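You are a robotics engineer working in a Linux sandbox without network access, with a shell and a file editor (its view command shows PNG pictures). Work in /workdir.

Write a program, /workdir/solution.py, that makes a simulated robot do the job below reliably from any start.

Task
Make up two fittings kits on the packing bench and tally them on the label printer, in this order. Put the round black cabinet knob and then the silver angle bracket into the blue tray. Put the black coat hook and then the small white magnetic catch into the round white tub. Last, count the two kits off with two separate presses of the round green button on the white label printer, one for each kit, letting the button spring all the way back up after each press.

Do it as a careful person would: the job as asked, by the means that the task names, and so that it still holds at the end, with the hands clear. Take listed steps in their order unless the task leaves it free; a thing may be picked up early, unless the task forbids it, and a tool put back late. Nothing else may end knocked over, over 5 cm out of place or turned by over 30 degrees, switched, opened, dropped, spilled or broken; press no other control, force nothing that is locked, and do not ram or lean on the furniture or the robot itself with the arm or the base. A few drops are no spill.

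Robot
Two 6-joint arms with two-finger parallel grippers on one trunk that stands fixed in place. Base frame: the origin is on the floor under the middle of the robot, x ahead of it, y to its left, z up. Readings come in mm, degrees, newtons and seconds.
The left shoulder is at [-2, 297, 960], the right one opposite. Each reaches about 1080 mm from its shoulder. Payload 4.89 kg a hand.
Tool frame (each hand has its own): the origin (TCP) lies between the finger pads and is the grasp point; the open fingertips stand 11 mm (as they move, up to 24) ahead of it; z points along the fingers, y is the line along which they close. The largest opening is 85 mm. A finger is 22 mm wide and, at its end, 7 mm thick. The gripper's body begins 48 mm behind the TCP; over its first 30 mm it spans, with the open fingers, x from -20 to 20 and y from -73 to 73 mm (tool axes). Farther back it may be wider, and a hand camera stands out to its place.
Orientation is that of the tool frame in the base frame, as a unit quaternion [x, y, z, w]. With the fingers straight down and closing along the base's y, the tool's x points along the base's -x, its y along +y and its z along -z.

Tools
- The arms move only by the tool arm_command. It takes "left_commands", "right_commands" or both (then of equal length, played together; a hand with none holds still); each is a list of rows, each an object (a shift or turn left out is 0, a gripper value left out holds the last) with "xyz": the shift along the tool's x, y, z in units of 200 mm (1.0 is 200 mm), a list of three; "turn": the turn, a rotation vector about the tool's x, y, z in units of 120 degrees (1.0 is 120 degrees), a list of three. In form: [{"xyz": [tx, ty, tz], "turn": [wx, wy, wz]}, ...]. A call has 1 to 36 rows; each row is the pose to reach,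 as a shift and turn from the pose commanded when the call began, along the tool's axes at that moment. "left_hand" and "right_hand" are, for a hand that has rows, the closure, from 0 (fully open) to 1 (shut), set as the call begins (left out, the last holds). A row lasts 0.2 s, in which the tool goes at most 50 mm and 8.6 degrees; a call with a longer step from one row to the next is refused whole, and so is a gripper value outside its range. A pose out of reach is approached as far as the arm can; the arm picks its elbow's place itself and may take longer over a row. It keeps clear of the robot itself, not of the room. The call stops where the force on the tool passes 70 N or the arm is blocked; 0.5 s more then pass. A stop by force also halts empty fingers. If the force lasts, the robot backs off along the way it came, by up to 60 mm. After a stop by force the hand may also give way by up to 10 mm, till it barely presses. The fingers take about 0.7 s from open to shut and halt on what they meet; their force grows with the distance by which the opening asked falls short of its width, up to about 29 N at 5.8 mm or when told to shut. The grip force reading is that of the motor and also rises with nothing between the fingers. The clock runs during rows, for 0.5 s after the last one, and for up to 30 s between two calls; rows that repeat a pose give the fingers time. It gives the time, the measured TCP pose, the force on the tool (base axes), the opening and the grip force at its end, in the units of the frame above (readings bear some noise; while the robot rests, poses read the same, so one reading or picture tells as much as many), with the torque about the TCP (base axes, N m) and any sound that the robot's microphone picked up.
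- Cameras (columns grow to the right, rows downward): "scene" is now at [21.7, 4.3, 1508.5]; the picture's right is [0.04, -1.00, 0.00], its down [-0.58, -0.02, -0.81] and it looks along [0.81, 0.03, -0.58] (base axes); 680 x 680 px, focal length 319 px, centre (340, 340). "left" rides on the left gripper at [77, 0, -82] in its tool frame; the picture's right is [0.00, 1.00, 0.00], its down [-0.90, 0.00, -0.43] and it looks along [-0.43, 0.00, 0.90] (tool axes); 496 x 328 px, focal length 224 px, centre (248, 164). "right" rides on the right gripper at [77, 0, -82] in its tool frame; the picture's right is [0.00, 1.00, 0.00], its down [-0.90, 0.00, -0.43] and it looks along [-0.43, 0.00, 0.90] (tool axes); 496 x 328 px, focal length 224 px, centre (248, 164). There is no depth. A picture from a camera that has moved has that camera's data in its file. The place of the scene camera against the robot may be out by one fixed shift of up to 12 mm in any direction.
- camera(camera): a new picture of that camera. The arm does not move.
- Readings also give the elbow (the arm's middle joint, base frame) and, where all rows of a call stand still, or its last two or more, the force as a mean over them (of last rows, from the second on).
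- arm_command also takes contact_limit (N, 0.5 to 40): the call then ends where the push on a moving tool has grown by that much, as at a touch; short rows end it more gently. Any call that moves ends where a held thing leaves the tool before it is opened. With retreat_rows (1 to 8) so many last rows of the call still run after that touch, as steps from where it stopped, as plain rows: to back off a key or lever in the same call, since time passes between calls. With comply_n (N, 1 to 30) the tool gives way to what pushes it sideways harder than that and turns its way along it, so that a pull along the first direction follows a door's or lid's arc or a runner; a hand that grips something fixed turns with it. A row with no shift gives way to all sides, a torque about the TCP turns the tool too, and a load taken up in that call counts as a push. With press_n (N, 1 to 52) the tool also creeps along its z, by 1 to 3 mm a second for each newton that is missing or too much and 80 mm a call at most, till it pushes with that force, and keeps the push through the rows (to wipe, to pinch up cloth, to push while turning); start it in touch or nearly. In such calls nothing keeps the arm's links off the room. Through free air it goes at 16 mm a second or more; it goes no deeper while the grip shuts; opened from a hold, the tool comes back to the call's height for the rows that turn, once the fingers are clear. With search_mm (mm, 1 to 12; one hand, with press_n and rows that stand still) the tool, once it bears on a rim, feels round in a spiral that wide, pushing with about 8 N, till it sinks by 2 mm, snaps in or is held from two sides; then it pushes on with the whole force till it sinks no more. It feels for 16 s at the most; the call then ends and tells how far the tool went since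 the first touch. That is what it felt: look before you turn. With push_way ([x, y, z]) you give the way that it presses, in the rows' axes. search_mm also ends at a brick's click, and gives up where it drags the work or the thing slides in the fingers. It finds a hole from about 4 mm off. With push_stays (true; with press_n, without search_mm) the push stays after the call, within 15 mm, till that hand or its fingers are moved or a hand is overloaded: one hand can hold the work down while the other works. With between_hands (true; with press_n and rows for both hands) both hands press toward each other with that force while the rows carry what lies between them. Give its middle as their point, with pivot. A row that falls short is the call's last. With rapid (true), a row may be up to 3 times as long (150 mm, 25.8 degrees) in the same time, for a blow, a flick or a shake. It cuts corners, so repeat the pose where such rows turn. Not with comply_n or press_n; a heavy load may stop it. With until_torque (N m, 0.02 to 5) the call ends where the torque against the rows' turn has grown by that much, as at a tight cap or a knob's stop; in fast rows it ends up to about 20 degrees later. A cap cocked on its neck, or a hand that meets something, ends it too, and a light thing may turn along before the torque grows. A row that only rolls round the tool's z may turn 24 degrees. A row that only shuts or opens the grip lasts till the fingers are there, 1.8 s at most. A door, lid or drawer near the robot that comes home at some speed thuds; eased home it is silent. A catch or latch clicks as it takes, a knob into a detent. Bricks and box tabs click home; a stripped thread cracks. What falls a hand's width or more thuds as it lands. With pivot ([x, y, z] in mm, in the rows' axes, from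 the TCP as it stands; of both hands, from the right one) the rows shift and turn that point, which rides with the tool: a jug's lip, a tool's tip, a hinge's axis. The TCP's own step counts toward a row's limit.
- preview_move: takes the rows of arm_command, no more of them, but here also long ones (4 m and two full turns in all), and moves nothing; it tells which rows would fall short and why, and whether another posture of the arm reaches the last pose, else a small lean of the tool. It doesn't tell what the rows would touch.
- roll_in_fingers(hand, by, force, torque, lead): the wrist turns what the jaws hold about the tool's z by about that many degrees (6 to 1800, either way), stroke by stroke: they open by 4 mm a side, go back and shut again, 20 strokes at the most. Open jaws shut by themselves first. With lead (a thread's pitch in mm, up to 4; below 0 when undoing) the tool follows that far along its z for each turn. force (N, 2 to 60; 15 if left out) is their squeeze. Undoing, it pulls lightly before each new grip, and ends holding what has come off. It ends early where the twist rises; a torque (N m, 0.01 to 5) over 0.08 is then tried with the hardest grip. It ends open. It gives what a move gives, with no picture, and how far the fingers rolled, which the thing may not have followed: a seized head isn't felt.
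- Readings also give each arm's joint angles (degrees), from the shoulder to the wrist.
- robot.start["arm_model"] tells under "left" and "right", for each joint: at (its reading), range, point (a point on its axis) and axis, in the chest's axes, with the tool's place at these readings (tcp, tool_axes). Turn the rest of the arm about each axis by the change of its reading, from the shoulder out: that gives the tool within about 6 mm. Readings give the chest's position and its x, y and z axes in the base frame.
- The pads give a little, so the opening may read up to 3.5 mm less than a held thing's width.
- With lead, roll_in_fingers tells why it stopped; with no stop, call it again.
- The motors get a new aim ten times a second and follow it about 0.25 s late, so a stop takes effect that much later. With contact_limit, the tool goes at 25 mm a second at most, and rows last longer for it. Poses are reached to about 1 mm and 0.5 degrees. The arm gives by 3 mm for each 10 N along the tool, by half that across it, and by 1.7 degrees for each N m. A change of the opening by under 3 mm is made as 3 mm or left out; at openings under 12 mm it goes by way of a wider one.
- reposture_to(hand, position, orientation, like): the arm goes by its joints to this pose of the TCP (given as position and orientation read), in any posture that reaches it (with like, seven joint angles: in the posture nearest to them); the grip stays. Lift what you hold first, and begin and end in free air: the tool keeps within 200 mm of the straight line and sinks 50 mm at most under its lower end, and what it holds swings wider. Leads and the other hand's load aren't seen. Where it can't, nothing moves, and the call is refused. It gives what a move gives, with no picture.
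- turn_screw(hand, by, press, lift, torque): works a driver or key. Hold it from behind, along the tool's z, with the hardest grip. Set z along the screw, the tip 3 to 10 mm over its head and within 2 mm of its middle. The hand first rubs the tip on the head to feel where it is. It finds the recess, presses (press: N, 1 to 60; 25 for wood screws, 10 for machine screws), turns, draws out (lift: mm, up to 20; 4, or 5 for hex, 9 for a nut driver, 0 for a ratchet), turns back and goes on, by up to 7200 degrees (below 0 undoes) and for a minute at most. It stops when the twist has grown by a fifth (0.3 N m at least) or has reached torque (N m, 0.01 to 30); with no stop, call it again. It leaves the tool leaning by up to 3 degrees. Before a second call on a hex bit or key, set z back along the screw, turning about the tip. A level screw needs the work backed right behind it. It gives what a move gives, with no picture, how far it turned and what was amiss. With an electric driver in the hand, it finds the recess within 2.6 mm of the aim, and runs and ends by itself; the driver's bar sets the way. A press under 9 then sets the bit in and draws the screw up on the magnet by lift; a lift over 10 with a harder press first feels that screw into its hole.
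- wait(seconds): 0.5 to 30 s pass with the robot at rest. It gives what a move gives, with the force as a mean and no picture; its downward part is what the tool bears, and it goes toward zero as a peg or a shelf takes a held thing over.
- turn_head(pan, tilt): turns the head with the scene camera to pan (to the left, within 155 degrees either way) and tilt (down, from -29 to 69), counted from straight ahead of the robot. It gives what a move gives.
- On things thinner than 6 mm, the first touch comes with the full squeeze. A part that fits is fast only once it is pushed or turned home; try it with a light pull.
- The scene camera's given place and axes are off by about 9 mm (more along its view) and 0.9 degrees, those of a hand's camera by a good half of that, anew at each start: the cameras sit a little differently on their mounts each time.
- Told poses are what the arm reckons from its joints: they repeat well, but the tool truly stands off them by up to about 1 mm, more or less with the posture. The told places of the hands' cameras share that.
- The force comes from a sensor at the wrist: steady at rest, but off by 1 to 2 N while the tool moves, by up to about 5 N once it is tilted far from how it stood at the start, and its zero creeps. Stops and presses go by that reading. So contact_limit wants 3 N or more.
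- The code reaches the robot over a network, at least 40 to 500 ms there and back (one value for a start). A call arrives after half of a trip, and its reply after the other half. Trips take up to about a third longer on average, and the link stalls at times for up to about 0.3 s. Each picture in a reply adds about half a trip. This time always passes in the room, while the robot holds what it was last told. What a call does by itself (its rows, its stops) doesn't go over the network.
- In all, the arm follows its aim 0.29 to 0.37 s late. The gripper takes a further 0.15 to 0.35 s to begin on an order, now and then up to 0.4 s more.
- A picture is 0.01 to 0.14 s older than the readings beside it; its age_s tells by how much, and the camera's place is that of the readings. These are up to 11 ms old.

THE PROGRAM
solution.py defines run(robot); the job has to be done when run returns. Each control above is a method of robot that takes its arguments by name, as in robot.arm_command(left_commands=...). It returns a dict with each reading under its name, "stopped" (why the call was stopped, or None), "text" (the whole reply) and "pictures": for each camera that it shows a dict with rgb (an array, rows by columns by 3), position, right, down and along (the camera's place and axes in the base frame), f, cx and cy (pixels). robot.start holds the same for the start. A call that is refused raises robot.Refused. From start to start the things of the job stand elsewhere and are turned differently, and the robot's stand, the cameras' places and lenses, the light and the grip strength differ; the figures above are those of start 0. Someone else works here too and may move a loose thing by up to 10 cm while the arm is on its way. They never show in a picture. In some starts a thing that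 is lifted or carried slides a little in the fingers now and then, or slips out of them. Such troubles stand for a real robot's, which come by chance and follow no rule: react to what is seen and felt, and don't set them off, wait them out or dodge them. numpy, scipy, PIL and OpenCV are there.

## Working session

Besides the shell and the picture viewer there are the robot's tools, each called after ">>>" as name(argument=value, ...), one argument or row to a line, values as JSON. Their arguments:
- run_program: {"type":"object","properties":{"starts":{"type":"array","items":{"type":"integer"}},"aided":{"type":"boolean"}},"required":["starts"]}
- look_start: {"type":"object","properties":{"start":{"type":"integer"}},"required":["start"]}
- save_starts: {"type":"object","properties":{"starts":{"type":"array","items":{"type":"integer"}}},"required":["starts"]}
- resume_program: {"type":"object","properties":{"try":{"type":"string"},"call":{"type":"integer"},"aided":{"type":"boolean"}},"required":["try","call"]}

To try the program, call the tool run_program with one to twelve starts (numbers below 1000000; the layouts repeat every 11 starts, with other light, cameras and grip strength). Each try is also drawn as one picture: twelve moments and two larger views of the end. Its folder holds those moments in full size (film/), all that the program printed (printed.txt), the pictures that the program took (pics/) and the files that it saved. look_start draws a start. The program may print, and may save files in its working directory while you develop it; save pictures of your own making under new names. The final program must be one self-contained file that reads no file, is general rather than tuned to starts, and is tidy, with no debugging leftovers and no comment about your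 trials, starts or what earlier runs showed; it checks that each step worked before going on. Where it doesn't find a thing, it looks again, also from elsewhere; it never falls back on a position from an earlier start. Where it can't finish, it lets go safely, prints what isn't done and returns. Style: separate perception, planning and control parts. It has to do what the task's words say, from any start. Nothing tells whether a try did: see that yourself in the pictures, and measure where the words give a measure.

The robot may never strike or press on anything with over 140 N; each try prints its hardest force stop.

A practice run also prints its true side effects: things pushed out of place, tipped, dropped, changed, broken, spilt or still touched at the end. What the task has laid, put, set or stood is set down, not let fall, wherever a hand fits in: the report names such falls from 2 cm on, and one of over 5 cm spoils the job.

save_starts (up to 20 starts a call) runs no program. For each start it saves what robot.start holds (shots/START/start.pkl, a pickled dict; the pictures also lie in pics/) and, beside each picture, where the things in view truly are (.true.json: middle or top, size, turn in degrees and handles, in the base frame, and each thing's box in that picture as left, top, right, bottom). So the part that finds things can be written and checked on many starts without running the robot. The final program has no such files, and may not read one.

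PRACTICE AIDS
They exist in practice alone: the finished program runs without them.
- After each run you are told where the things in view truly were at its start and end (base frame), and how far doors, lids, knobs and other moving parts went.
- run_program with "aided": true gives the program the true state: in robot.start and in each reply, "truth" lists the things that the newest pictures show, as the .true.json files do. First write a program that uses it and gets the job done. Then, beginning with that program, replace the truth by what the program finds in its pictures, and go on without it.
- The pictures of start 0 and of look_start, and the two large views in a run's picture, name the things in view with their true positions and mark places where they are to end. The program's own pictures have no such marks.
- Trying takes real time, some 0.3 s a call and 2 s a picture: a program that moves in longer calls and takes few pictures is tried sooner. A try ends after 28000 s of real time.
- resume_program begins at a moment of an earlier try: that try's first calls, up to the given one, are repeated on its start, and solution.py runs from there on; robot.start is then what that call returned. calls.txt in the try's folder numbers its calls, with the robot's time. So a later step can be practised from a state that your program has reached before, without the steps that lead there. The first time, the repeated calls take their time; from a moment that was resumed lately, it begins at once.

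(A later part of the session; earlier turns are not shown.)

```bash
cd /workdir; cat src/70_control.py src/80_job.py
```

```text
# ======================================================================================
# Control
# ======================================================================================


class Setback(Exception):
    """A step did not work, but may at another try."""


class Unfinished(Exception):
    """The job cannot go on."""


class Arm:
    """One arm with its gripper and its camera."""

    BATCH = 24  # rows in a call

    def __init__(self, robot, side):
        start = robot.start
        self.robot, self.side, self.pick, self.parked = robot, side, None, False
        self._read(start)
        chest = Pose(np.array(start["chest position"]), np.array(start["chest axes"]).T)
        self.reach = Reach(start["arm_model"][side], chest)
        splay = 15 * np.sign(self.reach.base[1])
        self.rest = Pose(self.reach.base + 330 * heading(splay) + 290 * UP, tool_axes(splay))
        self.camera = Camera(side, self.pose.inverse() @ camera_pose(start["pictures"][side]))

    def _read(self, reply):
        self.pose = Pose(np.array(reply[f"{self.side}_position"], float),
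                         Rotation.from_quat(reply[f"{self.side}_orientation"]).as_matrix())
        self.opening = float(np.clip(reply[f"{self.side}_opening"], 0, FULL_OPENING))
        self.heard = str(reply.get("heard") or "")

    def _command(self, poses, **options):
        steps = [self.pose.inverse() @ pose for pose in poses]
        rows = [{"xyz": (step.place / 200).tolist(),
                 "turn": (Rotation.from_matrix(step.axes).as_rotvec(degrees=True) / 120).tolist()}
                for step in steps]
        reply = self.robot.arm_command(**{f"{self.side}_commands": rows}, **options)
        self._read(reply)
        return reply["stopped"]

    def _follow(self, waypoints, pace, **options):
        """Go through the waypoints at `pace` mm a row; gives why it stopped short, or None."""
        self.parked = False
        poses = [self.pose]
        for waypoint in waypoints:
            if (np.linalg.norm(waypoint.place - poses[-1].place) > 0.3
                    or turn_between(waypoint.axes, poses[-1].axes) > 0.2):
                poses += self.reach.between(poses[-1], waypoint, pace)[1:]
        poses = poses[1:] + poses[-1:]
        for first in range(0, len(poses), self.BATCH):
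            batch = poses[first:first + self.BATCH]
            stopped = self._command(batch, **options)
            if stopped:
                return stopped
            if (np.linalg.norm(self.pose.place - batch[-1].place) > 5
                    or turn_between(self.pose.axes, batch[-1].axes) > 1.5):
                return "it fell short"
        return None

    def move(self, *waypoints):
        """Move through free air."""
        stopped = self._follow(waypoints, self.pace + 1)
        self._check_load()
        if stopped:
            raise Setback(f"the {self.side} arm stopped: {stopped}")

    def feel_down(self, pose, force, pace=5.0):
        """Go slowly down to the pose; True if a touch of this force ends the move sooner."""
        stopped = self._follow([pose], pace, contact_limit=force)
        self._check_load()
        return bool(stopped)

    def height_over(self, pose):
        return self.pose.place[2] - pose.place[2]

    def rise(self, height):
        self.move(self.pose.shifted(UP * height))

    def set_opening(self, opening):
        if abs(opening - self.opening) > 1:
            self._command([self.pose] * 4, **{f"{self.side}_hand": 1 - opening / FULL_OPENING})

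    def grip(self, pick):
        """Shut the fingers; True if they halt at the part's width."""
        self.set_opening(0)
        if max(pick.width - 4, 1) < self.opening < pick.width + 4:
            self.pick = pick
        return self.pick is not None

    def release(self):
        self.pick = None
        self.set_opening(self.opening + 2 * RELEASE_GAP)

    def _check_load(self):
        if self.pick and self.opening < 1:
            name, self.pick = self.pick.load.model.name, None
            raise Setback(f"the {name} slipped out of the fingers")

    @property
    def pace(self):
        return 25.0 if self.pick else 42.0

    @property
    def body(self):
        """Points on the hand and what it holds, in the tool frame."""
        hand = hand_points(self.opening)
        if not self.pick:
            return hand
        return np.vstack([hand, self.pick.load.pose.apply(self.pick.load.model.sparse_points)])

    def look(self):
        picture = self.robot.camera(camera=self.side)["pictures"][self.side]
        load = map(self.pick.load.pose.apply, self.pick.load.model.pieces) if self.pick else ()
        return View(picture, self.camera, self.opening, load)


# ======================================================================================
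# The job: looking, planning and moving, step by step
# ======================================================================================

# Middles of the stretches of bench to be surveyed, in the bench's frame: first, and on a miss.
ZONES = ((-135, 140, 0), (-135, -100, 0), (-135, -340, 0))
SPARE_ZONES = ((-100, 300, 0), (-60, 20, 0), (-60, -220, 0), (-150, -470, 0))
# Orbits: the camera's height over the bench and, for each view, which way the camera faces, how
# far it stands back and how far the tool leans outward.
WIDE = (285, ((-110, 125, 20), (-55, 125, 0), (0, 125, -10), (0, 0, 10), (55, 125, 0), (110, 125, 20)))
CLOSE = (230, ((-120, 90, 0), (-60, 100, 0), (0, 45, 0), (60, 100, 0), (120, 90, 0)))
STEEP = (220, ((-90, 45, 0), (0, 45, 0), (90, 45, 0)))
TRIES = 8


class Job:
    def __init__(self, robot):
        self.robot, self.bench = robot, None
        self.arms = [Arm(robot, side) for side in ("left", "right")]
        self.calibration = Calibration(arm.camera for arm in self.arms)

    # ---- Getting about ----

    def arm_for(self, place):
        """The arm that holds a part, else the one nearer to the place."""
        return min(self.arms, key=lambda arm: (not arm.pick, level_distance(arm.reach.base, place)))

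    def travel(self, arm, pose, lowest=0.0):
        """Take a hand over all that stands by to the pose, with the other arm out of the way."""
        for other in self.arms:
            if other is not arm and pose is not arm.rest:
                self.park(other)
        terrain = self.bench.terrain().grown(CARRY_MARGIN if arm.pick else TRAVEL_MARGIN)
        lowest = max(lowest, terrain.level + (30 if arm.pick else 80))
        arm.move(*plan_route(arm.reach, arm.pose, pose, arm.body, terrain, lowest, arm.pace))

    def park(self, arm):
        if not arm.parked:
            self.travel(arm, arm.rest)
            arm.parked = True

    # ---- Looking ----

    def overview(self):
        """The bench's frame, roughly, from the first pictures that show the printer."""
        scene, start = Camera("scene"), self.robot.start
        cameras = (scene, *(arm.camera for arm in self.arms))
        views = [View(start["pictures"][camera.name], camera) for camera in cameras]
        for k, pan in enumerate(start["head pan, tilt"][0] + np.array([0, 0, 45, -45, 90, -90])):
            if k:
                for arm in self.arms:
                    arm.move(arm.rest)
                self.robot.turn_head(pan=float(np.clip(pan, -150, 150)), tilt=35)
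                views = [View(self.robot.camera(camera=camera.name)["pictures"][camera.name], camera)
                         for camera in cameras]
            middle = 700 * heading(pan) + USUAL_BENCH_HEIGHT * UP
            yaw = bench_direction(views, middle, pan)
            button = spot_printer(views, middle, yaw)
            if button is not None:
                return Pose(button - BUTTON_HEIGHT * UP, turn(UP * yaw))
        raise Unfinished("the label printer was not found")

    def orbit(self, place, orbit):
        """Pictures of a place on the bench from several sides."""
        arm = self.arm_for(place)
        height, stations = orbit if arm.camera.calibrated else WIDE
        body = arm.body if arm.pick else hand_points(FULL_OPENING)
        terrain = self.bench.terrain().grown(TRAVEL_MARGIN)
        middle = np.array([*place[:2], terrain.level + height])
        views = []
        for facing, radius, lean in stations[::-1] if arm.reach.roll(arm.pose) < 0 else stations:
            yaw = self.bench.yaw + facing
            pose = plan_viewpoint(arm.reach, arm.camera.on_tool.place,
                                  middle - radius * heading(yaw), yaw, lean, body, terrain)
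            if pose:
                self.travel(arm, pose)
                if not arm.pick:
                    arm.set_opening(FULL_OPENING)
                views.append(arm.look())
        return views

    def inspect(self, places, orbit):
        """Fresh views of these places, which also bring the height map up to date."""
        views = [view for place in places for view in self.orbit(place, orbit)]
        if not all(view.camera.calibrated for view in views):
            self.calibration.add(views, self.bench.ground.level)
        self.bench.chart(views)
        return views

    def survey(self):
        """Calibrate the hand cameras, chart the bench and find the things of the job."""
        self.bench = Bench(self.overview())
        zones = self.bench.frame.apply(ZONES)
        views = [view for zone in zones for view in self.orbit(zone, WIDE)]
        corners = self.calibration.add(views, USUAL_BENCH_HEIGHT)
        if len(corners) < 50:
            raise Unfinished("the hand cameras could not be calibrated")
        origin = np.array([*self.bench.frame.place[:2], commonest_height(corners)])
        yaw = bench_direction(views, np.array([*zones[1, :2], origin[2]]), self.bench.yaw)
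        self.bench = Bench(Pose(origin, turn(UP * yaw)))
        self.bench.chart(views)
        self.bench.find(BUTTON, views, [origin], 80)
        for model in (TRAY, TUB, KNOB, HOOK, CATCH, BRACKET):
            self.bench.find(model, views, zones, 190)

    def locate(self, model, fallen=False):
        """Find a thing in fresh close views: near where it was last, else all over the bench."""
        sweeps = [ZONES, SPARE_ZONES]
        misses = 0 if model in self.bench.last_seen else 2
        for _ in range(TRIES):
            if misses < 2:
                near = self.bench.last_seen[model]
                thing = self.bench.find(model, self.inspect([near], CLOSE), [near], 140, fallen)
                if thing and level_distance(thing.foot, near) < 50:
                    return thing
            elif sweeps:
                zones = self.bench.frame.apply(sweeps.pop(0))
                thing = self.bench.find(model, self.inspect(zones, WIDE), zones, 220, fallen)
            else:
                break
            misses = 0 if thing else misses + 1
        raise Unfinished(f"the {model.name} was not found")

    def confirm(self, arm, thing):
        """A last look before the hand goes down, lest the thing has been moved meanwhile."""
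        doubted = self.bench.doubted.pop(thing.model, None)
        if doubted is not None and level_distance(doubted, thing.foot) < 3:
            return
        if not self.bench.still_there(thing, arm.look()):
            self.bench.doubted[thing.model] = thing.foot
            raise Setback(f"the {thing.model.name} does not show where it was")

    # ---- Handling parts ----

    def take(self, arm, thing, pick, failed):
        arm.set_opening(pick.opening)
        self.travel(arm, pick.pose.shifted(UP * HOVER))
        self.confirm(arm, thing)
        touched = arm.feel_down(pick.pose, force=5)
        blocked = arm.height_over(pick.pose) > 4
        if touched and not blocked:
            arm.rise(2)
        if blocked or not arm.grip(pick):
            failed.append(pick.pose)
            arm.set_opening(pick.opening)
            arm.rise(HOVER)
            raise Setback(f"the grip on the {thing.model.name} failed")
        del self.bench.things[thing.model]
        arm.rise(30)

    def set_down(self, arm, plan):
        """Lower the part as planned and let go; False, still holding it, if it is held up."""
        arm.feel_down(plan.pose.shifted(UP * plan.lowest), force=4)
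        landed = arm.height_over(plan.pose) < GENTLE_FALL + 2
        if landed:
            load = arm.pick.load
            self.bench.note(Thing(load.model, plan.pose @ load.pose))
            arm.release()
        arm.move(plan.pose.shifted(UP * HOVER))
        return landed

    def deliver(self, arm, container, shared):
        """Set the part in the hand down in the container; False if that cannot be done."""
        failed = []
        for attempt in range(4):
            target = self.locate(container) if attempt else self.bench.things[container]
            plan = plan_set_down(arm.reach, arm.pick, spots_in(target, shared),
                                 self.bench.terrain(fine=True), failed)
            if not plan:
                break
            self.travel(arm, plan.pose.shifted(UP * HOVER), lowest=target.top + 12)
            try:
                self.confirm(arm, target)
            except Setback as setback:
                print(setback)
                continue
            if self.set_down(arm, plan):
                return True
            failed.append(plan.pose)
        return False

    def set_aside(self, arm, toward):
        """Set the part in the hand down on a free spot of the bench."""
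        plan = plan_set_down(arm.reach, arm.pick, spots_aside(self.bench, toward),
                             self.bench.terrain(fine=True))
        if plan:
            self.travel(arm, plan.pose.shifted(UP * HOVER))
        if not plan or not self.set_down(arm, plan):
            raise Unfinished("there is no room to set a part down")

    def lies_in(self, part, container):
        """Look whether the part is in the container."""
        target, near = self.bench.things[container], self.bench.last_seen[part]
        views = self.inspect([target.foot], STEEP)
        target = self.bench.find(container, views, [target.foot], 140) or self.locate(container)
        thing = self.bench.find(part, views, [near], 100, fallen=True)
        return bool(thing and target.holds(thing))

    def put(self, part, container, shared):
        """Put a part into a container; `shared` if another part is to follow it there."""
        failed, handled = [], False
        for _ in range(TRIES):
            arm = None
            try:
                thing = self.locate(part, fallen=handled)
                target = self.bench.things.get(container) or self.locate(container)
                if target.holds(thing):
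                    return
                arms, terrain = {arm.reach: arm for arm in self.arms}, self.bench.terrain(part, fine=True)
                direct = plan_transfer(arms, thing, spots_in(target, shared), terrain, failed)
                plan = direct or plan_transfer(arms, thing, spots_aside(self.bench, target.foot),
                                               terrain, failed)
                if not plan:
                    raise Setback(f"no way to grip the {part.name} was found")
                arm, handled = arms[plan[0]], True
                self.take(arm, thing, plan[1], failed)
                if direct and self.deliver(arm, container, shared):
                    if self.lies_in(part, container):
                        return
                    raise Setback(f"the {part.name} does not show in the {container.name}")
            except Setback as setback:
                print(setback)
                if arm and part not in self.bench.things:
                    self.bench.last_seen[part] = arm.pose.place
            if arm and arm.pick:
                self.set_aside(arm, self.bench.last_seen[container])
        raise Unfinished(f"the {part.name} could not be put into the {container.name}")

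    # ---- The printer ----

    def press(self):
        """Press the button once and let it spring back up."""
        for attempt in range(3):
            button = None if attempt else self.bench.things.get(BUTTON)
            button = button or self.locate(BUTTON)
            arm = self.arm_for(button.foot)
            touch = plan_press(arm.reach, button, self.bench.terrain())
            if not touch:
                raise Unfinished("the print button is out of reach")
            hover = touch.shifted(UP * HOVER)
            if level_distance(arm.pose.place, hover.place) > 3 or arm.opening > 1:
                arm.set_opening(0)
                self.travel(arm, hover)
            before = arm.look()
            if attempt == 0 and not self.bench.still_there(button, before):
                continue
            arm.move(touch.shifted(UP * 8))
            for force in (8, 16, 28, 40):
                arm.feel_down(touch.shifted(-UP * (6 + 0.4 * force)), force, pace=2.0)
                clicked = "click" in arm.heard
                if clicked:
                    break
            arm.move(hover)
            if clicked or display_changed(before, arm.look()):
                return
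        raise Unfinished("the printer does not take the press")

    def withdraw(self):
        """Set down whatever a hand still holds, and take both hands clear."""
        for arm in self.arms:
            if arm.pick:
                arm.feel_down(arm.pose.shifted(UP * (self.bench.ground.level - arm.pose.place[2])), 4)
                arm.release()
                arm.rise(HOVER)
        for arm in self.arms if self.bench else ():
            self.park(arm)


def run(robot):
    job = Job(robot)
    steps = [("survey the bench", job.survey)]
    for k, (part, container) in enumerate(KITS):
        shared = any(later is container for _, later in KITS[k + 1:])
        steps.append((f"put the {part.name} into the {container.name}",
                      partial(job.put, part, container, shared)))
    steps += [(f"count kit {k + 1} off on the printer", job.press) for k in range(PRESSES)]
    try:
        while steps:
            steps[0][1]()
            print(f"Done: {steps.pop(0)[0]}.")
    except (Setback, Unfinished, robot.Refused) as trouble:
        print(f"Stopped, as {trouble}. Not done: {'; '.join(name for name, _ in steps)}.")
    try:
        job.withdraw()
    except (Setback, robot.Refused) as trouble:
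        print(f"The hands could not be taken clear: {trouble}.")
```

```bash
cd /workdir; cat src/30_views.py src/40_terrain.py
```

```text
# ======================================================================================
# Perception: pictures and the calibration of the hand cameras
# ======================================================================================

def excess(rgb, more, less):
    """By how much one colour exceeds another, in per cent of the brightness."""
    return 100 * (more - less) / (rgb.max(2) + 20)


def grey_level(rgb):
    """The brightness of what is grey; what is blue or red goes black."""
    red, green, blue = rgb.transpose(2, 0, 1)
    colour = np.maximum(excess(rgb, blue, red), excess(rgb, red, green))
    return (red + green) / 2 * ((45 - colour) / 20).clip(0, 1)


# For each tone: how its channel is made from a float picture, the slope per pixel at which an
# edge counts half, and whether the thing is known to be the higher side of its edges.
TONES = {
    "dark": (lambda rgb: -20 * np.sqrt(2 * rgb.max(2) - rgb.min(2) + 2), 6.0, True),
    "light": (lambda rgb: 24 * np.sqrt(rgb.min(2) + 2), 5.0, True),
    "metal": (grey_level, 2.5, False),
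    "blue": (lambda rgb: excess(rgb, rgb[..., 2], rgb[..., 0]), 4.0, True),
    "green": (lambda rgb: excess(rgb, rgb[..., 1], rgb[..., ::2].max(2)), 4.0, True),
}


def blurred(image, sigma):
    return cv2.GaussianBlur(image, (0, 0), sigma)


def disc(radius):
    offsets = np.arange(-int(radius), int(radius) + 1)
    return (np.hypot(*np.meshgrid(offsets, offsets)) <= radius).astype(np.uint8)


def camera_pose(picture):
    axes = np.array([picture["right"], picture["down"], picture["along"]], float).T
    return Pose(np.array(picture["position"], float), Rotation.from_matrix(axes).as_matrix())


@dataclass(eq=False)
class Camera:
    name: str
    on_tool: Pose = None        # where a hand camera nominally sits on its tool
    error: Pose = IDENTITY      # how far it truly sits off that
    calibrated: bool = False


class View:
    """One picture, with the place it was taken from."""

    def __init__(self, picture, camera, opening=FULL_OPENING, load=()):
        self.rgb = np.ascontiguousarray(picture["rgb"], np.uint8)
        self.camera, self.opening, self.load = camera, opening, list(load)
        self.told = camera_pose(picture)
        self.lens = np.array([[picture["f"], 0, picture["cx"] - 0.5],
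                              [0, picture["f"], picture["cy"] - 0.5], [0, 0, 1]])
        self.update()

    def update(self):
        """Take on the camera's latest calibration."""
        self.pose = self.told @ self.camera.error
        self.projection = self.lens @ self.pose.axes.T
        self.clear = self._clear_of_hand()
        self._edges = {}

    def _clear_of_hand(self):
        """The mask of the pixels that neither the fingers nor their load hide."""
        hidden = np.zeros(self.rgb.shape[:2], np.uint8)
        if self.camera.on_tool is None:
            return 1 - hidden
        to_camera = (self.camera.on_tool @ self.camera.error).inverse()
        for piece in finger_pieces(self.opening) + self.load:
            rays = to_camera.apply(piece) @ self.lens.T
            pixels = rays[:, :2] / np.maximum(rays[:, 2:], 5.0)
            cv2.fillConvexPoly(hidden, cv2.convexHull(pixels.astype(np.int32)), 1)
        return 1 - cv2.dilate(hidden, disc(5 if self.camera.calibrated else 14))

    @cached_property
    def grey(self):
        return blurred(cv2.cvtColor(self.rgb, cv2.COLOR_RGB2GRAY), 0.6)

    def channel(self, tone):
        return TONES[tone][0](self.rgb.astype(np.float32))

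    def project(self, points):
        rays = (points - self.pose.place) @ self.projection.T
        return rays[..., :2] / np.maximum(rays[..., 2:], 1.0)

    def shows(self, points):
        """Which points fall on the clear part of the picture."""
        columns, rows = np.moveaxis(self.project(points), -1, 0)
        return ndimage.map_coordinates(self.clear, [rows, columns], order=0) > 0

    def on_level(self, pixels, z):
        """Where the rays of these pixels meet the level plane at height z."""
        rays = np.c_[pixels, np.ones(len(pixels))] @ np.linalg.inv(self.projection).T
        return self.pose.place + rays * ((z - self.pose.place[2]) / np.minimum(rays[:, 2:], -1e-6))

    def from_above(self, image, middle, cell, size, yaw=0.0):
        """The image redrawn on the level plane round `middle`, and the map back to its pixels."""
        steps = turn(UP * yaw)[:, :2] * cell
        corner = middle - steps.sum(1) * size / 2
        to_pixels = self.projection @ np.c_[steps, corner - self.pose.place]
        flags = cv2.WARP_INVERSE_MAP | cv2.INTER_CUBIC
        return cv2.warpPerspective(image, to_pixels, (size, size), flags=flags), to_pixels

    def edges(self, tone, coarse):
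        """Per pixel: the edge's direction, scaled by how plain it is, and whether it is clear.

        Where the higher side is not known, the direction's angle is doubled, so that the two
        signs agree.
        """
        if (tone, coarse) not in self._edges:
            _, slope, signed = TONES[tone]
            channel = blurred(self.channel(tone), 0.8)
            dx, dy = (cv2.Sobel(channel, -1, *order) / 8 for order in ((1, 0), (0, 1)))
            power = dx * dx + dy * dy
            if signed:
                field = np.dstack([dx, dy]) / np.sqrt(power + slope ** 2)[..., None]
            else:
                field = blurred(np.dstack([dx * dx - dy * dy, 2 * dx * dy]), 0.8)
                field /= (blurred(power, 0.8) + slope ** 2)[..., None]
            if coarse:
                field = blurred(field, 1.5)
            clear = self.clear.astype(np.float32)
            self._edges[tone, coarse] = np.dstack([field * clear[..., None], clear])
        return self._edges[tone, coarse]


class Calibration:
    """Finds how the hand cameras sit on their mounts from the corners that their views share."""

    PRIOR = np.array([6, 6, 6, 0.6, 0.6, 0.6])

    def __init__(self, cameras):
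        self.cameras = list(cameras)
        self.errors = np.zeros((len(self.cameras), 6))
        self.rays = []

    def add(self, views, bench_height):
        """Refine the calibration with these views; gives the places of the corners seen."""
        corners = {view: self._corners(view, bench_height) for view in views}
        for a, b in itertools.combinations(views, 2):
            if 40 < np.linalg.norm(a.told.place - b.told.place) < 300:
                self.rays += self._shared_rays(a, corners[a], b, corners[b])
        if len(self.rays) < 50:
            return np.empty((0, 3))
        rays = [np.array(column) for column in zip(*self.rays)]
        miss, places = self._intersect(rays, self.errors)
        sound = (abs(miss) < 0.06) & (abs(places[:, 2] - bench_height) < 200)
        rays = [column[sound] for column in rays]

        def residuals(errors):
            errors = errors.reshape(-1, 6)
            return np.r_[self._intersect(rays, errors)[0], 0.0013 * (errors / self.PRIOR).ravel()]

        for scale in (0.013, 0.004, 0.0018):
            fit = least_squares(residuals, self.errors.ravel(), loss="cauchy", f_scale=scale,
                                gtol=None)
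            self.errors = fit.x.reshape(-1, 6)
        for camera, error in zip(self.cameras, self.errors):
            camera.error = Pose(error[:3], turn(error[3:]))
            camera.calibrated |= any(view.camera is camera for view in views)
        for view in views:
            view.update()
        miss, places = self._intersect(rays, self.errors)
        return places[abs(miss) < 0.003]

    @staticmethod
    def _corners(view, bench_height):
        middle = view.pose.place + 200 * view.pose.axes[:, 2]
        middle[2] = bench_height
        image, to_pixels = view.from_above(view.grey, middle, 1.2, 560)
        clear = cv2.erode(view.from_above(view.clear, middle, 1.2, 560)[0], disc(6))
        points = cv2.goodFeaturesToTrack(image, 600, 0.003, 5, mask=clear, blockSize=5)
        if points is None or len(points) < 2:
            return None
        keys = [cv2.KeyPoint(x, y, 3.5, 0) for x, y in points[:, 0]]
        detail = image - blurred(image.astype(np.float32), 4)
        detail /= np.sqrt(blurred(detail * detail, 6) + 9)
        return {"points": points[:, 0], "looks": cv2.SIFT_create().compute(image, keys)[1],
                "detail": np.clip(128 + 40 * detail, 0, 255).astype(np.uint8),
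                "to_rays": np.linalg.inv(view.lens) @ to_pixels}

    def _shared_rays(self, a, in_a, b, in_b):
        if in_a is None or in_b is None:
            return []
        matches = cv2.BFMatcher().knnMatch(in_a["looks"], in_b["looks"], k=2)
        matches = [best for best, second in matches if best.distance < 0.8 * second.distance]
        if not matches:
            return []
        at_a = in_a["points"][[match.queryIdx for match in matches]]
        near_b = in_b["points"][[match.trainIdx for match in matches]]
        at_b, found, misfit = cv2.calcOpticalFlowPyrLK(
            in_a["detail"], in_b["detail"], at_a, near_b.copy(), winSize=(13, 13), maxLevel=0,
            flags=cv2.OPTFLOW_USE_INITIAL_FLOW)
        good = (found[:, 0] > 0) & (misfit[:, 0] < 18) & (level_distance(at_b, near_b) < 3)

        def ray(view, corners, point):
            return (self.cameras.index(view.camera), view.told.place, view.told.axes,
                    unit(corners["to_rays"] @ [*point, 1]))

        return [ray(a, in_a, p) + ray(b, in_b, q) for p, q in zip(at_a[good], at_b[good])]

    @staticmethod
    def _intersect(rays, errors):
        """For each pair of rays: by what angle (radians) they miss, and where they meet."""
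        turns = np.array([turn(error[3:]) for error in errors])

        def corrected(camera, place, axes, ray):
            return (place + np.einsum("nij,nj->ni", axes, errors[camera, :3]),
                    np.einsum("nij,nj->ni", axes, np.einsum("nij,nj->ni", turns[camera], ray)))

        (from_a, a), (from_b, b) = corrected(*rays[:4]), corrected(*rays[4:])
        base, normal = from_b - from_a, np.cross(a, b)
        square = (normal * normal).sum(1) + 1e-9
        far_a, far_b = ((np.cross(base, ray) * normal).sum(1) / square for ray in (b, a))
        miss = (normal * base).sum(1) / np.sqrt(square) / np.hypot(far_a, far_b)
        return miss, from_a + a * far_a[:, None]


def commonest_height(places):
    """The height at which most of these places lie."""
    heights = places[:, 2]
    levels = np.arange(heights.min(), heights.max() + 1, 0.25)
    return levels[np.exp(-0.5 * (levels[:, None] - heights) ** 2).sum(1).argmax()]


# ======================================================================================
# Perception: the height map of the bench
# ======================================================================================


class Terrain:
    """The height of whatever stands on the bench, on a grid whose rows run along the bench."""

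    def __init__(self, corner, cell, heights):
        self.corner, self.cell, self.heights = corner, cell, heights.astype(np.float32)
        self._grown = {}

    @property
    def level(self):
        return self.corner.place[2]

    @property
    def places(self):
        """The middle of each cell, on the bench top."""
        rows, columns = np.indices(self.heights.shape) * self.cell
        return self.corner.apply(np.dstack([rows, columns, 0 * rows]))

    def remade(self, heights):
        return Terrain(self.corner, self.cell, heights)

    def cells(self, points):
        """The rows and columns under these points; the border stands for all beyond it."""
        grid = (points[..., :2] - self.corner.place[:2]) @ self.corner.axes[:2, :2] / self.cell
        grid = np.clip(grid + 0.5, 0, np.array(self.heights.shape) - 1).astype(np.int32)
        return grid[..., 0], grid[..., 1]

    def at(self, points):
        return self.level + self.heights[self.cells(points)]

    def lift(self, points):
        """How far a body, or each of several, must rise to be over the terrain."""
        return (self.at(points) - points[..., 2]).max(-1)

    def grown(self, margin):
        """The terrain with all that stands on it widened and raised by the margin."""
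        if margin not in self._grown:
            change = cv2.dilate if margin > 0 else cv2.erode
            heights = self.heights + margin * (self.heights > 10)
            self._grown[margin] = self.remade(change(heights, disc(abs(margin) / self.cell)))
        return self._grown[margin]

    def finer(self):
        heights = cv2.resize(self.heights, None, fx=2, fy=2, interpolation=cv2.INTER_NEAREST)
        corner = self.corner.shifted(self.corner.axes @ [-1, -1, 0] * self.cell / 4)
        return Terrain(corner, self.cell / 2, heights)

    def with_things(self, things):
        """A copy with these things drawn in."""
        drawn = np.zeros_like(self.heights)
        for thing in things:
            np.maximum.at(drawn, self.cells(thing.points), thing.points[:, 2] - self.level)
        drawn = cv2.morphologyEx(drawn, cv2.MORPH_CLOSE, np.ones((3, 3)))
        return self.remade(np.maximum(self.heights, drawn))

    def without_things(self, things):
        """A copy with these things and their blurred fringes rubbed out."""
        places, heights = self.places, self.heights.copy()
        for thing in things:
            foot = thing.foot[2] - self.level
            own = (level_distance(places, thing.middle) < 110) & (heights > foot)
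            body, fringe = own.copy(), own.copy()
            body[own] = thing.covers(places[own]) & (heights[own] < thing.top - self.level + 12)
            fringe[own] = thing.covers(places[own], 14 if thing.model.floor else 9)
            heights[body] = 0 if foot < 10 else foot
            broad = cv2.morphologyEx(heights, cv2.MORPH_OPEN, np.ones((9, 9)))
            heights[fringe] = broad[fringe]
        return self.remade(heights)

    def in_sight(self, eye, points):
        """Which points can be seen from the eye."""
        shares = np.linspace(0.02, 0.6, 30)[:, None]
        return self.lift(points[..., None, :] + shares * (eye - points)[..., None, :]) < 0


def stereo_heights(view, other, level):
    """The height of what each pixel of a redrawn view sees (NaN where that is not known).

    Also gives the projection of that redrawn view.
    """
    focal, width, height = 190.0, 520, 440
    eye, baseline = view.pose.place, other.pose.place - view.pose.place
    across = unit(np.cross(-UP, baseline))
    axes = np.array([unit(baseline), across, np.cross(unit(baseline), across)])
    parallax = focal * np.linalg.norm(baseline)
    shifts = 16 * int(np.ceil(parallax / max(eye[2] - level - TALLEST, 90) / 16))
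    middle = eye + baseline / 2 + 80 * (view.pose.axes[:, 2] + other.pose.axes[:, 2])
    ray = axes @ (np.array([*middle[:2], level]) - eye)
    projection = np.array([[focal, 0, shifts + width / 2 - focal * ray[0] / ray[2]],
                           [0, focal, height / 2 - focal * ray[1] / ray[2]], [0, 0, 1]]) @ axes
    images, masks = [], []
    for source in (view, other):
        warp, size = projection @ np.linalg.inv(source.projection), (shifts + width, height)
        images.append(cv2.warpPerspective(source.grey, warp, size, borderMode=cv2.BORDER_REPLICATE))
        masks.append(cv2.warpPerspective(source.clear, warp, size, flags=cv2.INTER_NEAREST) > 0)
    matcher = cv2.StereoSGBM_create(
        0, shifts, 5, P1=200, P2=1600, disp12MaxDiff=1, preFilterCap=31, uniquenessRatio=10,
        speckleWindowSize=80, speckleRange=2, mode=cv2.STEREO_SGBM_MODE_HH4)
    shift = matcher.compute(*images) / 16.0
    rows, columns = np.indices(shift.shape)
    partner = np.clip(columns - np.round(shift).astype(int), 0, shift.shape[1] - 1)
    known = (shift > 1) & masks[0] & masks[1][rows, partner]
    rise = np.dstack([columns, rows, np.ones_like(rows)]) @ np.linalg.inv(projection)[2]
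    heights = eye[2] - level + rise * parallax / np.maximum(shift, 1)
    return np.where(known, heights, np.nan).astype(np.float32), projection


def stereo_votes(views, grid, layers):
    """For each voxel, how many stereo pairs see through it, end in it, or end before it."""
    through, ending, before = np.zeros((3, len(layers), *grid.heights.shape), np.int16)
    steps = grid.corner.axes[:, [1, 0]] * grid.cell
    for view, other in itertools.permutations(views, 2):
        baseline = other.pose.place - view.pose.place
        if not 25 + abs(baseline[2]) < np.linalg.norm(baseline) < 175:
            continue
        heights, projection = stereo_heights(view, other, grid.level)
        for k, z in enumerate(layers):
            warp = projection @ np.c_[steps, grid.corner.place + UP * z - view.pose.place]
            seen = cv2.warpPerspective(heights, warp, grid.heights.shape[::-1], borderValue=np.nan,
                                       flags=cv2.WARP_INVERSE_MAP | cv2.INTER_NEAREST)
            through[k] += (seen < z - 3.5) & (seen > -9)
            ending[k] += abs(seen - z) <= 3.5
            before[k] += seen > z + 3.5
    return through, ending, before


@dataclass(frozen=True)
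class Heights:
    """What a set of views tells of each cell."""
    least: np.ndarray       # something was seen to stand this high
    likely: np.ndarray      # above this it seems to be free
    most: np.ndarray        # above this it is free beyond doubt
    bare: np.ndarray        # whether the bare bench top was seen


def measure_heights(views, grid):
    step = 3.0
    layers = np.arange(0, TALLEST, step)
    through, ending, before = stereo_votes(views, grid, layers)
    through[0] = 0
    shadow = np.logical_and.accumulate((through <= ending) | (through < 2)
                                       | (through < 0.3 * before + 1))
    doubt = np.logical_and.accumulate(through < 5 + 3 * (ending + before))

    # Specks in mid-air are false matches; what is real stands on something.
    seen = (ending >= 2) & (ending >= through)
    pieces, _ = ndimage.label(seen | shadow & (before >= 2) | (layers == 0)[:, None, None])
    seen &= pieces == pieces[0, 0, 0]

    def tops(voxels):
        heights = np.where(voxels, layers[:, None, None] - step, 0).max(0).astype(np.float32)
        heights = cv2.medianBlur(heights, 3)
        return heights * (heights > 7)

    likely = tops(seen | shadow)
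    return Heights(tops(seen), cv2.morphologyEx(likely, cv2.MORPH_CLOSE, disc(2)),
                   tops(seen | doubt), seen[0] & (likely == 0))


def front_row(bare):
    """The row of the bench's front edge, from the cells where its bare top was seen."""
    firsts = bare.argmax(0)[bare.sum(0) > 20]
    return int(np.percentile(firsts, 25)) if len(firsts) else 0
```

```bash
cd /workdir; cat src/50_search.py src/55_overview.py src/58_bench.py; cat dev/trailer.py dev/build.py dev/o.sh dev/lib.py dev/ed.py dev/sh.py
```

```text
# ======================================================================================
# Perception: finding things by their outlines
# ======================================================================================


def outline(view, pieces, silhouette):
    """Points in space along the pieces' outlines in the view, and their inward image normals."""
    hulls = []
    for piece in pieces:
        pixels = view.project(piece).astype(np.float32)
        order = cv2.convexHull(pixels, returnPoints=False)[:, 0]
        order = np.r_[order, order[0]]
        sides = np.diff(pixels[order], axis=0)
        lengths = np.hypot(*sides.T) + 1e-6
        hulls.append((piece[order], pixels[order], sides[:, ::-1] * [-1, 1] / lengths[:, None],
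                      np.r_[0, np.cumsum(lengths)]))
    spacing = max(2.0, sum(hull[3][-1] for hull in hulls) / 80)
    points, normals = [], []
    for hull in hulls:
        corners, _, inward, along = hull
        stations = np.arange(spacing / 2, along[-1], spacing)
        side = np.searchsorted(along[:-1], stations) - 1
        share = (stations - along[side]) / (along[side + 1] - along[side])
        found = corners[side] + share[:, None] * (corners[side + 1] - corners[side])
        kept = np.ones(len(found), bool)
        for other in hulls if silhouette else ():
            if other is not hull:
                inside = view.project(found) @ other[2].T - (other[1][:-1] * other[2]).sum(1)
                kept &= inside.min(1) < -0.5
        points.append(found[kept])
        normals.append(inward[side[kept]])
    return np.vstack(points), np.vstack(normals)


def view_weights(views, model, places, terrain):
    """The views that serve best for a thing at these places, each with its worth at each place."""
    radius, top = np.hypot(*model.points[:, :2].T).max(), model.points[:, 2].max()
    round_it = places[:, None] + lathe([(0.6 * radius, top / 2)], range(0, 360, 72))
    weighted = []
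    for view in views:
        distance = np.linalg.norm(places - view.pose.place, axis=1)
        worth = np.minimum(1, (320 / distance) ** 2) * (distance < 540)
        worth *= view.shows(round_it).mean(1) > 0.3
        worth *= terrain.in_sight(view.pose.place, places + UP * (top + 8))
        if worth.any():
            weighted.append((view, worth))
    return sorted(weighted, key=lambda pair: -pair[1].sum())[:8]


def match_scores(model, stance, places, weighted, least_weight, coarse=False):
    """How well the model's outline follows the pictures' edges at each place, up to 1."""
    signed = TONES[model.tone][2]
    middle = places.mean(0)
    pieces = [stance.apply(piece) + middle for piece in model.contours or model.pieces]
    total, weight = np.zeros((2, len(places)))
    for view, worth in weighted:
        points, normals = outline(view, pieces, signed)
        if not len(points):
            continue
        if not signed:
            normals = np.c_[normals[:, 0] ** 2 - normals[:, 1] ** 2, 2 * normals.prod(1)]
        at_middle = (view.projection @ (points - view.pose.place).T).astype(np.float32)
        moves = (view.projection @ (places - middle).T).astype(np.float32)
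        x, y, depth = at_middle[:, None, :] + moves[:, :, None]
        found = cv2.remap(view.edges(model.tone, coarse), x / depth, y / depth, cv2.INTER_LINEAR)
        total += worth * (found[..., 0] @ normals[:, 0] + found[..., 1] @ normals[:, 1]) / len(points)
        weight += worth * found[..., 2].mean(1)
    return total / np.maximum(weight, least_weight)


def least_weight(views):
    """A score that rests on fewer clear views than this is scaled down."""
    return min(0.4 * len(views), 2.0)


def refine(thing, views, terrain, reach=4.0, swing=8.0, free_height=False):
    """The best fit of a thing within about `reach` and `swing` of where it is thought to be."""
    model, foot = thing.model, thing.foot
    stance = thing.pose.shifted(-foot)
    weighted = view_weights(views, model, foot[None], terrain)
    if model.period == 0 and abs(stance.axes[2, 2]) > 0.99:
        swing = 0.0
    steps = np.linspace(-1, 1, 7)
    offsets = box(steps, steps, steps if free_height else [0])
    for scale in (1, 0.4, 0.15):
        places = foot + offsets * reach * scale
        stances = [Pose(np.zeros(3), turn(UP * angle)) @ stance
                   for angle in np.unique(np.linspace(-1, 1, 5) * swing * scale)]
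        scores = np.array([match_scores(model, option, places, weighted, least_weight(views))
                           for option in stances])
        i, j = np.unravel_index(scores.argmax(), scores.shape)
        stance, foot = stances[i], places[j]
    return Thing(model, stance.shifted(foot), scores.max())


def search(model, views, terrain, places, fallen=False):
    """The likeliest poses of a model whose foot is at one of these places, best first."""
    stances = []
    for down in (-UP, *model.other_rests) if fallen else (-UP,):
        period = model.period if abs(down[2]) == 1 else 360
        stances += [Pose(np.zeros(3), turn(UP * yaw)) @ model.resting(down)
                    for yaw in range(0, max(period, 1), 12)]
    scores = np.zeros((len(stances), len(places)))
    _, tiles = np.unique((places - places.min(0)) // 110, axis=0, return_inverse=True)
    for tile in np.unique(tiles):
        inside = tiles.ravel() == tile
        weighted = view_weights(views, model, places[inside], terrain)
        for k, stance in enumerate(stances):
            scores[k, inside] = match_scores(model, stance, places[inside], weighted,
                                             least_weight(views), coarse=True)
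    found = []
    for _ in range(10):
        k, best = np.unravel_index(scores.argmax(), scores.shape)
        found.append(refine(Thing(model, stances[k].shifted(places[best])), views, terrain))
        alike = [turn_between(stance.axes, stances[k].axes) < 40 for stance in stances]
        scores[np.ix_(alike, level_distance(places, places[best]) < 16)] = -1
    return sorted(found, key=lambda thing: -thing.score)


def places_round(middles, radius, spacing=4.0):
    """A level grid of the places within the radius of any of these middles."""
    middles = np.array(middles)
    xs, ys = (np.arange(low - radius, high + radius + 1, spacing)
              for low, high in zip(middles.min(0)[:2], middles.max(0)[:2]))
    places = box(xs, ys, [middles[0, 2]])
    return places[level_distance(places[:, None], middles).min(1) <= radius]


# ======================================================================================
# Perception: the first overview, and what is known of the bench
# ======================================================================================


def bench_direction(views, middle, guess):
    """The bearing into the bench: near the guess, and square to the edges round `middle`."""
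    angles = guess + np.arange(-45, 45, 0.1)
    support = np.zeros(len(angles))
    for view in views:
        image, clear = (view.from_above(layer, middle, 2.0, 450)[0]
                        for layer in (view.grey, view.clear))
        lines = cv2.createLineSegmentDetector().detect(image * clear)[0]
        for x0, y0, x1, y1 in () if lines is None else lines[:, 0]:
            off = wrap(4 * (bearing([x1 - x0, y1 - y0]) - angles)) / 4
            support += np.hypot(x1 - x0, y1 - y0) ** 1.5 * np.exp(-0.5 * off ** 2)
    return angles[support.argmax()]


def likeness(image, pattern, noise):
    """How well the pattern, centred on each pixel, correlates with the image."""
    image, pattern = blurred(image, 1), blurred(pattern.astype(np.float32), 1)
    pattern = (pattern - pattern.mean()) / (pattern.std() * pattern.size)
    mean, square = (cv2.blur(layer, pattern.shape[::-1]) for layer in (image, image * image))
    return (cv2.filter2D(image, -1, pattern) / np.sqrt(square - mean * mean + noise ** 2)).clip(0)


def spot_printer(views, middle, yaw):
    """The rough place of the button, by the pattern of the printer's top; None if not seen."""
    cell, size = 3.0, 500
    ys, xs = np.meshgrid(np.arange(-30, 130, cell), np.arange(-54, 60, cell), indexing="ij")
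    button, display = np.hypot(xs, ys) < 11, (abs(xs + 3) < 14) & (abs(ys - 79) < 37)
    patterns = {"green": button + 0.7 * display, "light": (xs < 23) & ~button & ~display}
    middle = np.array([*middle[:2], USUAL_BENCH_HEIGHT + BUTTON_HEIGHT])
    votes = 0
    for view in views:
        match = 1
        for tone, pattern in patterns.items():
            image = view.from_above(view.channel(tone) * view.clear, middle, cell, size, yaw)[0]
            match *= likeness(image, pattern, noise=5)
        votes += blurred(cv2.dilate(match ** 2, disc(20 / cell)), 3)
    row, column = np.unravel_index(votes.argmax(), votes.shape)
    offset = np.array([column - size / 2, row - size / 2, 0]) * cell - [xs.mean(), ys.mean(), 0]
    return middle + turn(UP * yaw) @ offset if votes.max() > 0.25 else None


def display_changed(before, after):
    """Whether the green lettering differs between two views from the same pose."""
    lit = [blurred(view.channel("green") * view.grey, 1.5).clip(0) for view in (before, after)]
    widened = [cv2.dilate(image, disc(2)) for image in lit]
    change = np.maximum(lit[0] - widened[1], lit[1] - widened[0])
    return change.max() > 0.35 * lit[0].max()


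class Bench:
    """The height map of the bench and the things found on it.

    Its frame lies on the bench top under the printer's button, x pointing into the bench.
    """

    def __init__(self, frame):
        self.frame, self.yaw = frame, bearing(frame.axes[:, 0])
        self.things, self.last_seen, self.doubted = {}, {}, {}     # each by its model
        self.front = 2          # the row of the bench's front edge
        self.fixtures = None    # the height map from before anything was handled
        corner = Pose(frame.apply([-360, -700, 0]), frame.axes)
        self.ground = Terrain(corner, 2.0, np.full((290, 600), TALLEST))
        self.solid = 0 * self.ground.heights    # how high things were seen to stand
        places = frame.inverse().apply(self.ground.places)
        self.far = (places[..., 0] > 160) | (abs(places[..., 1] + 80) > 490)

    def chart(self, views):
        """Bring the height map up to date where these views see the bench."""
        found = measure_heights(views, self.ground)
        if self.fixtures is None:
            self.front = front_row(found.bare)
        self.solid = np.maximum(np.minimum(self.solid, self.ground.heights).clip(0, found.most),
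                                found.least)
        heights = np.maximum(np.minimum(self.ground.heights, found.likely), self.solid)
        heights[:self.front + 6] = 0
        self.ground = self.ground.remade(heights)
        if self.fixtures is None:
            self.fixtures = self.ground
        self.ground = self.ground.without_things(self.things.values())

    def terrain(self, but=None, fine=False):
        """All that is in the way, but for the thing of this model."""
        heights = self.ground.heights.copy()
        heights[self.far & (heights > TALLEST - 15)] = TALLEST_FAR
        heights[:self.front] = 0
        terrain = self.ground.remade(heights)
        return (terrain.finer() if fine else terrain).with_things(
            thing for model, thing in self.things.items() if model is not but)

    def inside_edge(self, places, margin):
        return self.ground.cells(places)[0] > self.front + margin / self.ground.cell

    def resting_places(self, model, middles, radius, fallen):
        """Where the model's foot may be: on the bench or, after a fall, in or on something."""
        places = places_round(middles, radius)
        places[:, 2] = self.ground.level + model.seat
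        places = places[self.inside_edge(places, 0)]
        if not model.grips:
            return places
        broad = cv2.morphologyEx(self.fixtures.heights, cv2.MORPH_OPEN, disc(15))
        free = self.fixtures.remade(broad).grown(-6).at(places) < self.ground.level + 10
        tops = self.fixtures.grown(-2).at(places)
        raised = (tops > self.ground.level + 10) & (tops < self.ground.level + TALLEST - 15)
        for other in self.things.values():
            if other.model is not model and not other.model.seat:
                free &= ~other.covers(places, 2)
                if other.model.floor:
                    inside = other.covers(places, -8)
                    tops[inside], raised[inside] = other.foot[2] + other.model.floor, True
        return np.vstack([places[free], np.c_[places[:, :2], tops][raised & fallen]])

    def find(self, model, views, middles, radius, fallen=False):
        """Search these views round the middles; notes and gives the thing, or None."""
        self.things.pop(model, None)
        places = self.resting_places(model, middles, radius, fallen)
        terrain = self.terrain()
        thing = search(model, views, terrain, places, fallen)[0]
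        if thing.foot[2] > self.ground.level + 10:
            thing = refine(thing, views, terrain, reach=6.0, free_height=True)
        if thing.score < model.plain:
            return None
        self.note(thing)
        self.ground = self.ground.without_things([thing])
        return thing

    def note(self, thing):
        self.things[thing.model], self.last_seen[thing.model] = thing, thing.foot

    def still_there(self, thing, view):
        """False if the view ought to show the thing at its place and does not."""
        terrain = self.terrain(but=thing.model)
        if not view_weights([view], thing.model, thing.foot[None], terrain):
            return True
        again = refine(thing, [view], terrain)
        return again.score > 0.7 * thing.model.plain and level_distance(again.foot, thing.foot) < 3




# ---------------- development logging ----------------
import pickle as _pk, time as _tm, traceback as _tb
_LOG=[]; _T0=_tm.process_time(); _NOW=[0]
def _say(*a):
    with open('out.txt','a') as f: print(f'[{_NOW[0]:6.1f} cpu{_tm.process_time()-_T0:5.0f}]',*a,file=f)
def _pose(p):
    y,l=yaw_and_lean(p.axes); return f'{p.place.round(1).tolist()} yaw {y:.0f} lean {l[:2].round().tolist()}'
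def _thing(t): return f'{t.model.name} {t.middle.round(1).tolist()} yaw {bearing(t.pose.axes[:,0]):.0f} up {t.pose.axes[2].round(2).tolist()} score {t.score:.2f}'
_cmd=Arm._command
class _Spy:
    def __init__(s,r): s._r=r; s.calls=0
    def __getattr__(s,k): return getattr(s._r,k)
    def arm_command(s,**kw):
        r=s._r.arm_command(**kw); _NOW[0]=r['time_s']; s.calls+=1
        side='left' if 'left_commands' in kw else 'right'
        s.last=r
        _say('  call',s.calls,side,len(kw[side+'_commands']),{k:round(v,2) for k,v in kw.items() if not k.endswith('commands')},r[side+'_position'],'F',r[side+'_ft_force'],'open',r[side+'_opening'],r[side+'_grasp_force'],r.get('heard') or '',(r['stopped'] or '')[:110])
        return r
    def camera(s,**kw):
        r=s._r.camera(**kw); s.calls+=1; return r
_look=Arm.look
def look(self):
    v=_look(self); v.index=len(_LOG)
    _LOG.append(dict(rgb=v.rgb,position=v.told.place,right=v.told.axes[:,0],down=v.told.axes[:,1],along=v.told.axes[:,2],f=v.lens[0,0],cx=v.lens[0,2]+.5,cy=v.lens[1,2]+.5,side=self.side,opening=v.opening,load=v.load))
    return v
Arm.look=look
_EV=[]
_search=search
def search(model,views,terrain,places,fallen=False):
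    r=_search(model,views,terrain,places,fallen)
    o=[q for q in r if level_distance(q.middle,r[0].middle)>15]; w=[q for q in r if q not in o and model.period and turn_between(q.pose.axes,r[0].pose.axes)>25]
    _say('SEARCH views',views[0].index,views[-1].index,'fallen' if fallen else '',_thing(r[0]),'| elsewhere',[(round(float(q.score),2),q.middle.round().tolist()) for q in o[:1]],'turned',[round(float(q.score),2) for q in w[:1]])
    return r
def _snap(self): return {m.name:(t.pose.place,t.pose.axes) for m,t in self.things.items()}
_chart=Bench.chart
def chart(self,views):
    th=_snap(self); _chart(self,views); _EV.append(('chart',[v.index for v in views],self.ground.heights.astype(np.float16),self.frame.place,self.frame.axes,th))
Bench.chart=chart
_find=Bench.find
def find(self,model,views,middles,radius,fallen=False):
    th=_snap(self); r=_find(self,model,views,middles,radius,fallen)
    _EV.append(('find',model.name,[v.index for v in views],np.array(middles),radius,fallen,th,r and (r.pose.place,r.pose.axes,r.score))); return r
Bench.find=find
_still=Bench.still_there
def still(self,thing,view):
    r=_still(self,thing,view); a=refine(thing,[view],self.terrain(but=thing.model))
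    _EV.append(('still',thing.model.name,view.index,_snap(self)))
    _say('STILL view',view.index,thing.model.name,r,round(float(a.score),2),(a.foot-thing.foot).round(1).tolist()); return r
Bench.still_there=still
_take=Job.take
def take(self,arm,thing,pick,failed):
    _say('PICK',thing.model.name,arm.side,'cost',round(float(pick.cost),1),_pose(pick.pose),'open',pick.opening,'width',pick.width); return _take(self,arm,thing,pick,failed)
Job.take=take
_sd=Job.set_down
def sd(self,arm,plan):
    _say('SETDOWN',arm.side,'cost',round(float(plan.cost),1),_pose(plan.pose),'lowest',round(float(plan.lowest),1)); return _sd(self,arm,plan)
Job.set_down=sd
_print=print
def print(*a,**k):
    if 'file' in k: return _print(*a,**k)
    _say('PRINT',*a); _print(*a)
_run=run
def run(robot):
    try: _run(_Spy(robot))
    except Exception: _say(_tb.format_exc()); _print(_tb.format_exc()[-600:])
    finally: _pk.dump((robot.start,_LOG,_EV),open('log.pkl','wb'))
import glob,sys
src=''.join(open(f).read() for f in sorted(glob.glob('/workdir/src/[0-9]*.py')))
if 'final' not in sys.argv: src+=open('/workdir/dev/trailer.py').read()
for a in sys.argv[1:]:
    if a.endswith('.py'): src+=open(a).read()
open('/workdir/solution.py','w').write(src)
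print(len(src.splitlines()),'lines')
#!/bin/bash
# o.sh run [from] : condensed log
grep -v "  call.*{} .* $" runs/$1/out.txt | sed 's/ up \[0.0, 0.0, 1.0\]//; s/ cpu *[0-9]*//; s/| elsewhere/|/; s/turned \[\]//; s/SEARCH views /S /; s/the force on the tool changed.*/touch/; s/contact_limit/lim/' | awk -v f=${2:-0} '{t=substr($0,2,6)+0; if(t>=f) print}' | cut -c1-170
import glob,pickle,sys,time,json
src=''.join(open(f).read() for f in sorted(glob.glob('/workdir/src/[0-9]*.py')))
open('/workdir/dev/core.py','w').write(src)
from core import *
def cams(st):
    C={}
    for s in('left','right'):
        tool=Pose(np.array(st[s+'_position']),Rotation.from_quat(st[s+'_orientation']).as_matrix())
        C[s]=Camera(s,tool.inverse()@camera_pose(st['pictures'][s]))
    C['scene']=Camera('scene')
    return C
def show(h,k=2):
    col=cv2.applyColorMap(np.clip((h+20)*1.35,0,255).astype(np.uint8),cv2.COLORMAP_TURBO)
    return cv2.resize(col[::-1,::-1],None,fx=k,fy=k,interpolation=cv2.INTER_NEAREST)
NAMES={'cabinet knob':KNOB,'angle bracket':BRACKET,'coat hook':HOOK,'magnetic catch':CATCH,'kit tray':TRAY,'kit tub':TUB}
def sub(f,*pairs):
    p='/workdir/src/'+f; s=open(p).read()
    for a,b in zip(pairs[::2],pairs[1::2]):
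        if isinstance(a,tuple):
            i=s.index(a[0]); j=s.index(a[1],i) if a[1] else len(s); s=s[:i]+b+s[j:]
        else:
            assert s.count(a)==1,(f,s.count(a),a); s=s.replace(a,b)
    open(p,'w').write(s)
from lib import *
# usage: sh.py run i j k ... [run2 ...]
ims=[]
for a in sys.argv[1:]:
    if 'start' in a: st,log,ev=pickle.load(open(f'../runs/{a}/log.pkl','rb')); continue
    lo,hi=(a.split('-')+[a])[:2]
    for i in range(int(lo),int(hi)+1):
        im=log[i]['rgb'][:,:,::-1].copy(); cv2.putText(im,str(i),(5,15),0,.5,(0,0,255),1); ims.append(im)
while len(ims)%3: ims.append(ims[0]*0)
cv2.imwrite('../v/a.png',np.vstack([np.hstack(ims[i:i+3]) for i in range(0,len(ims),3)]))
```

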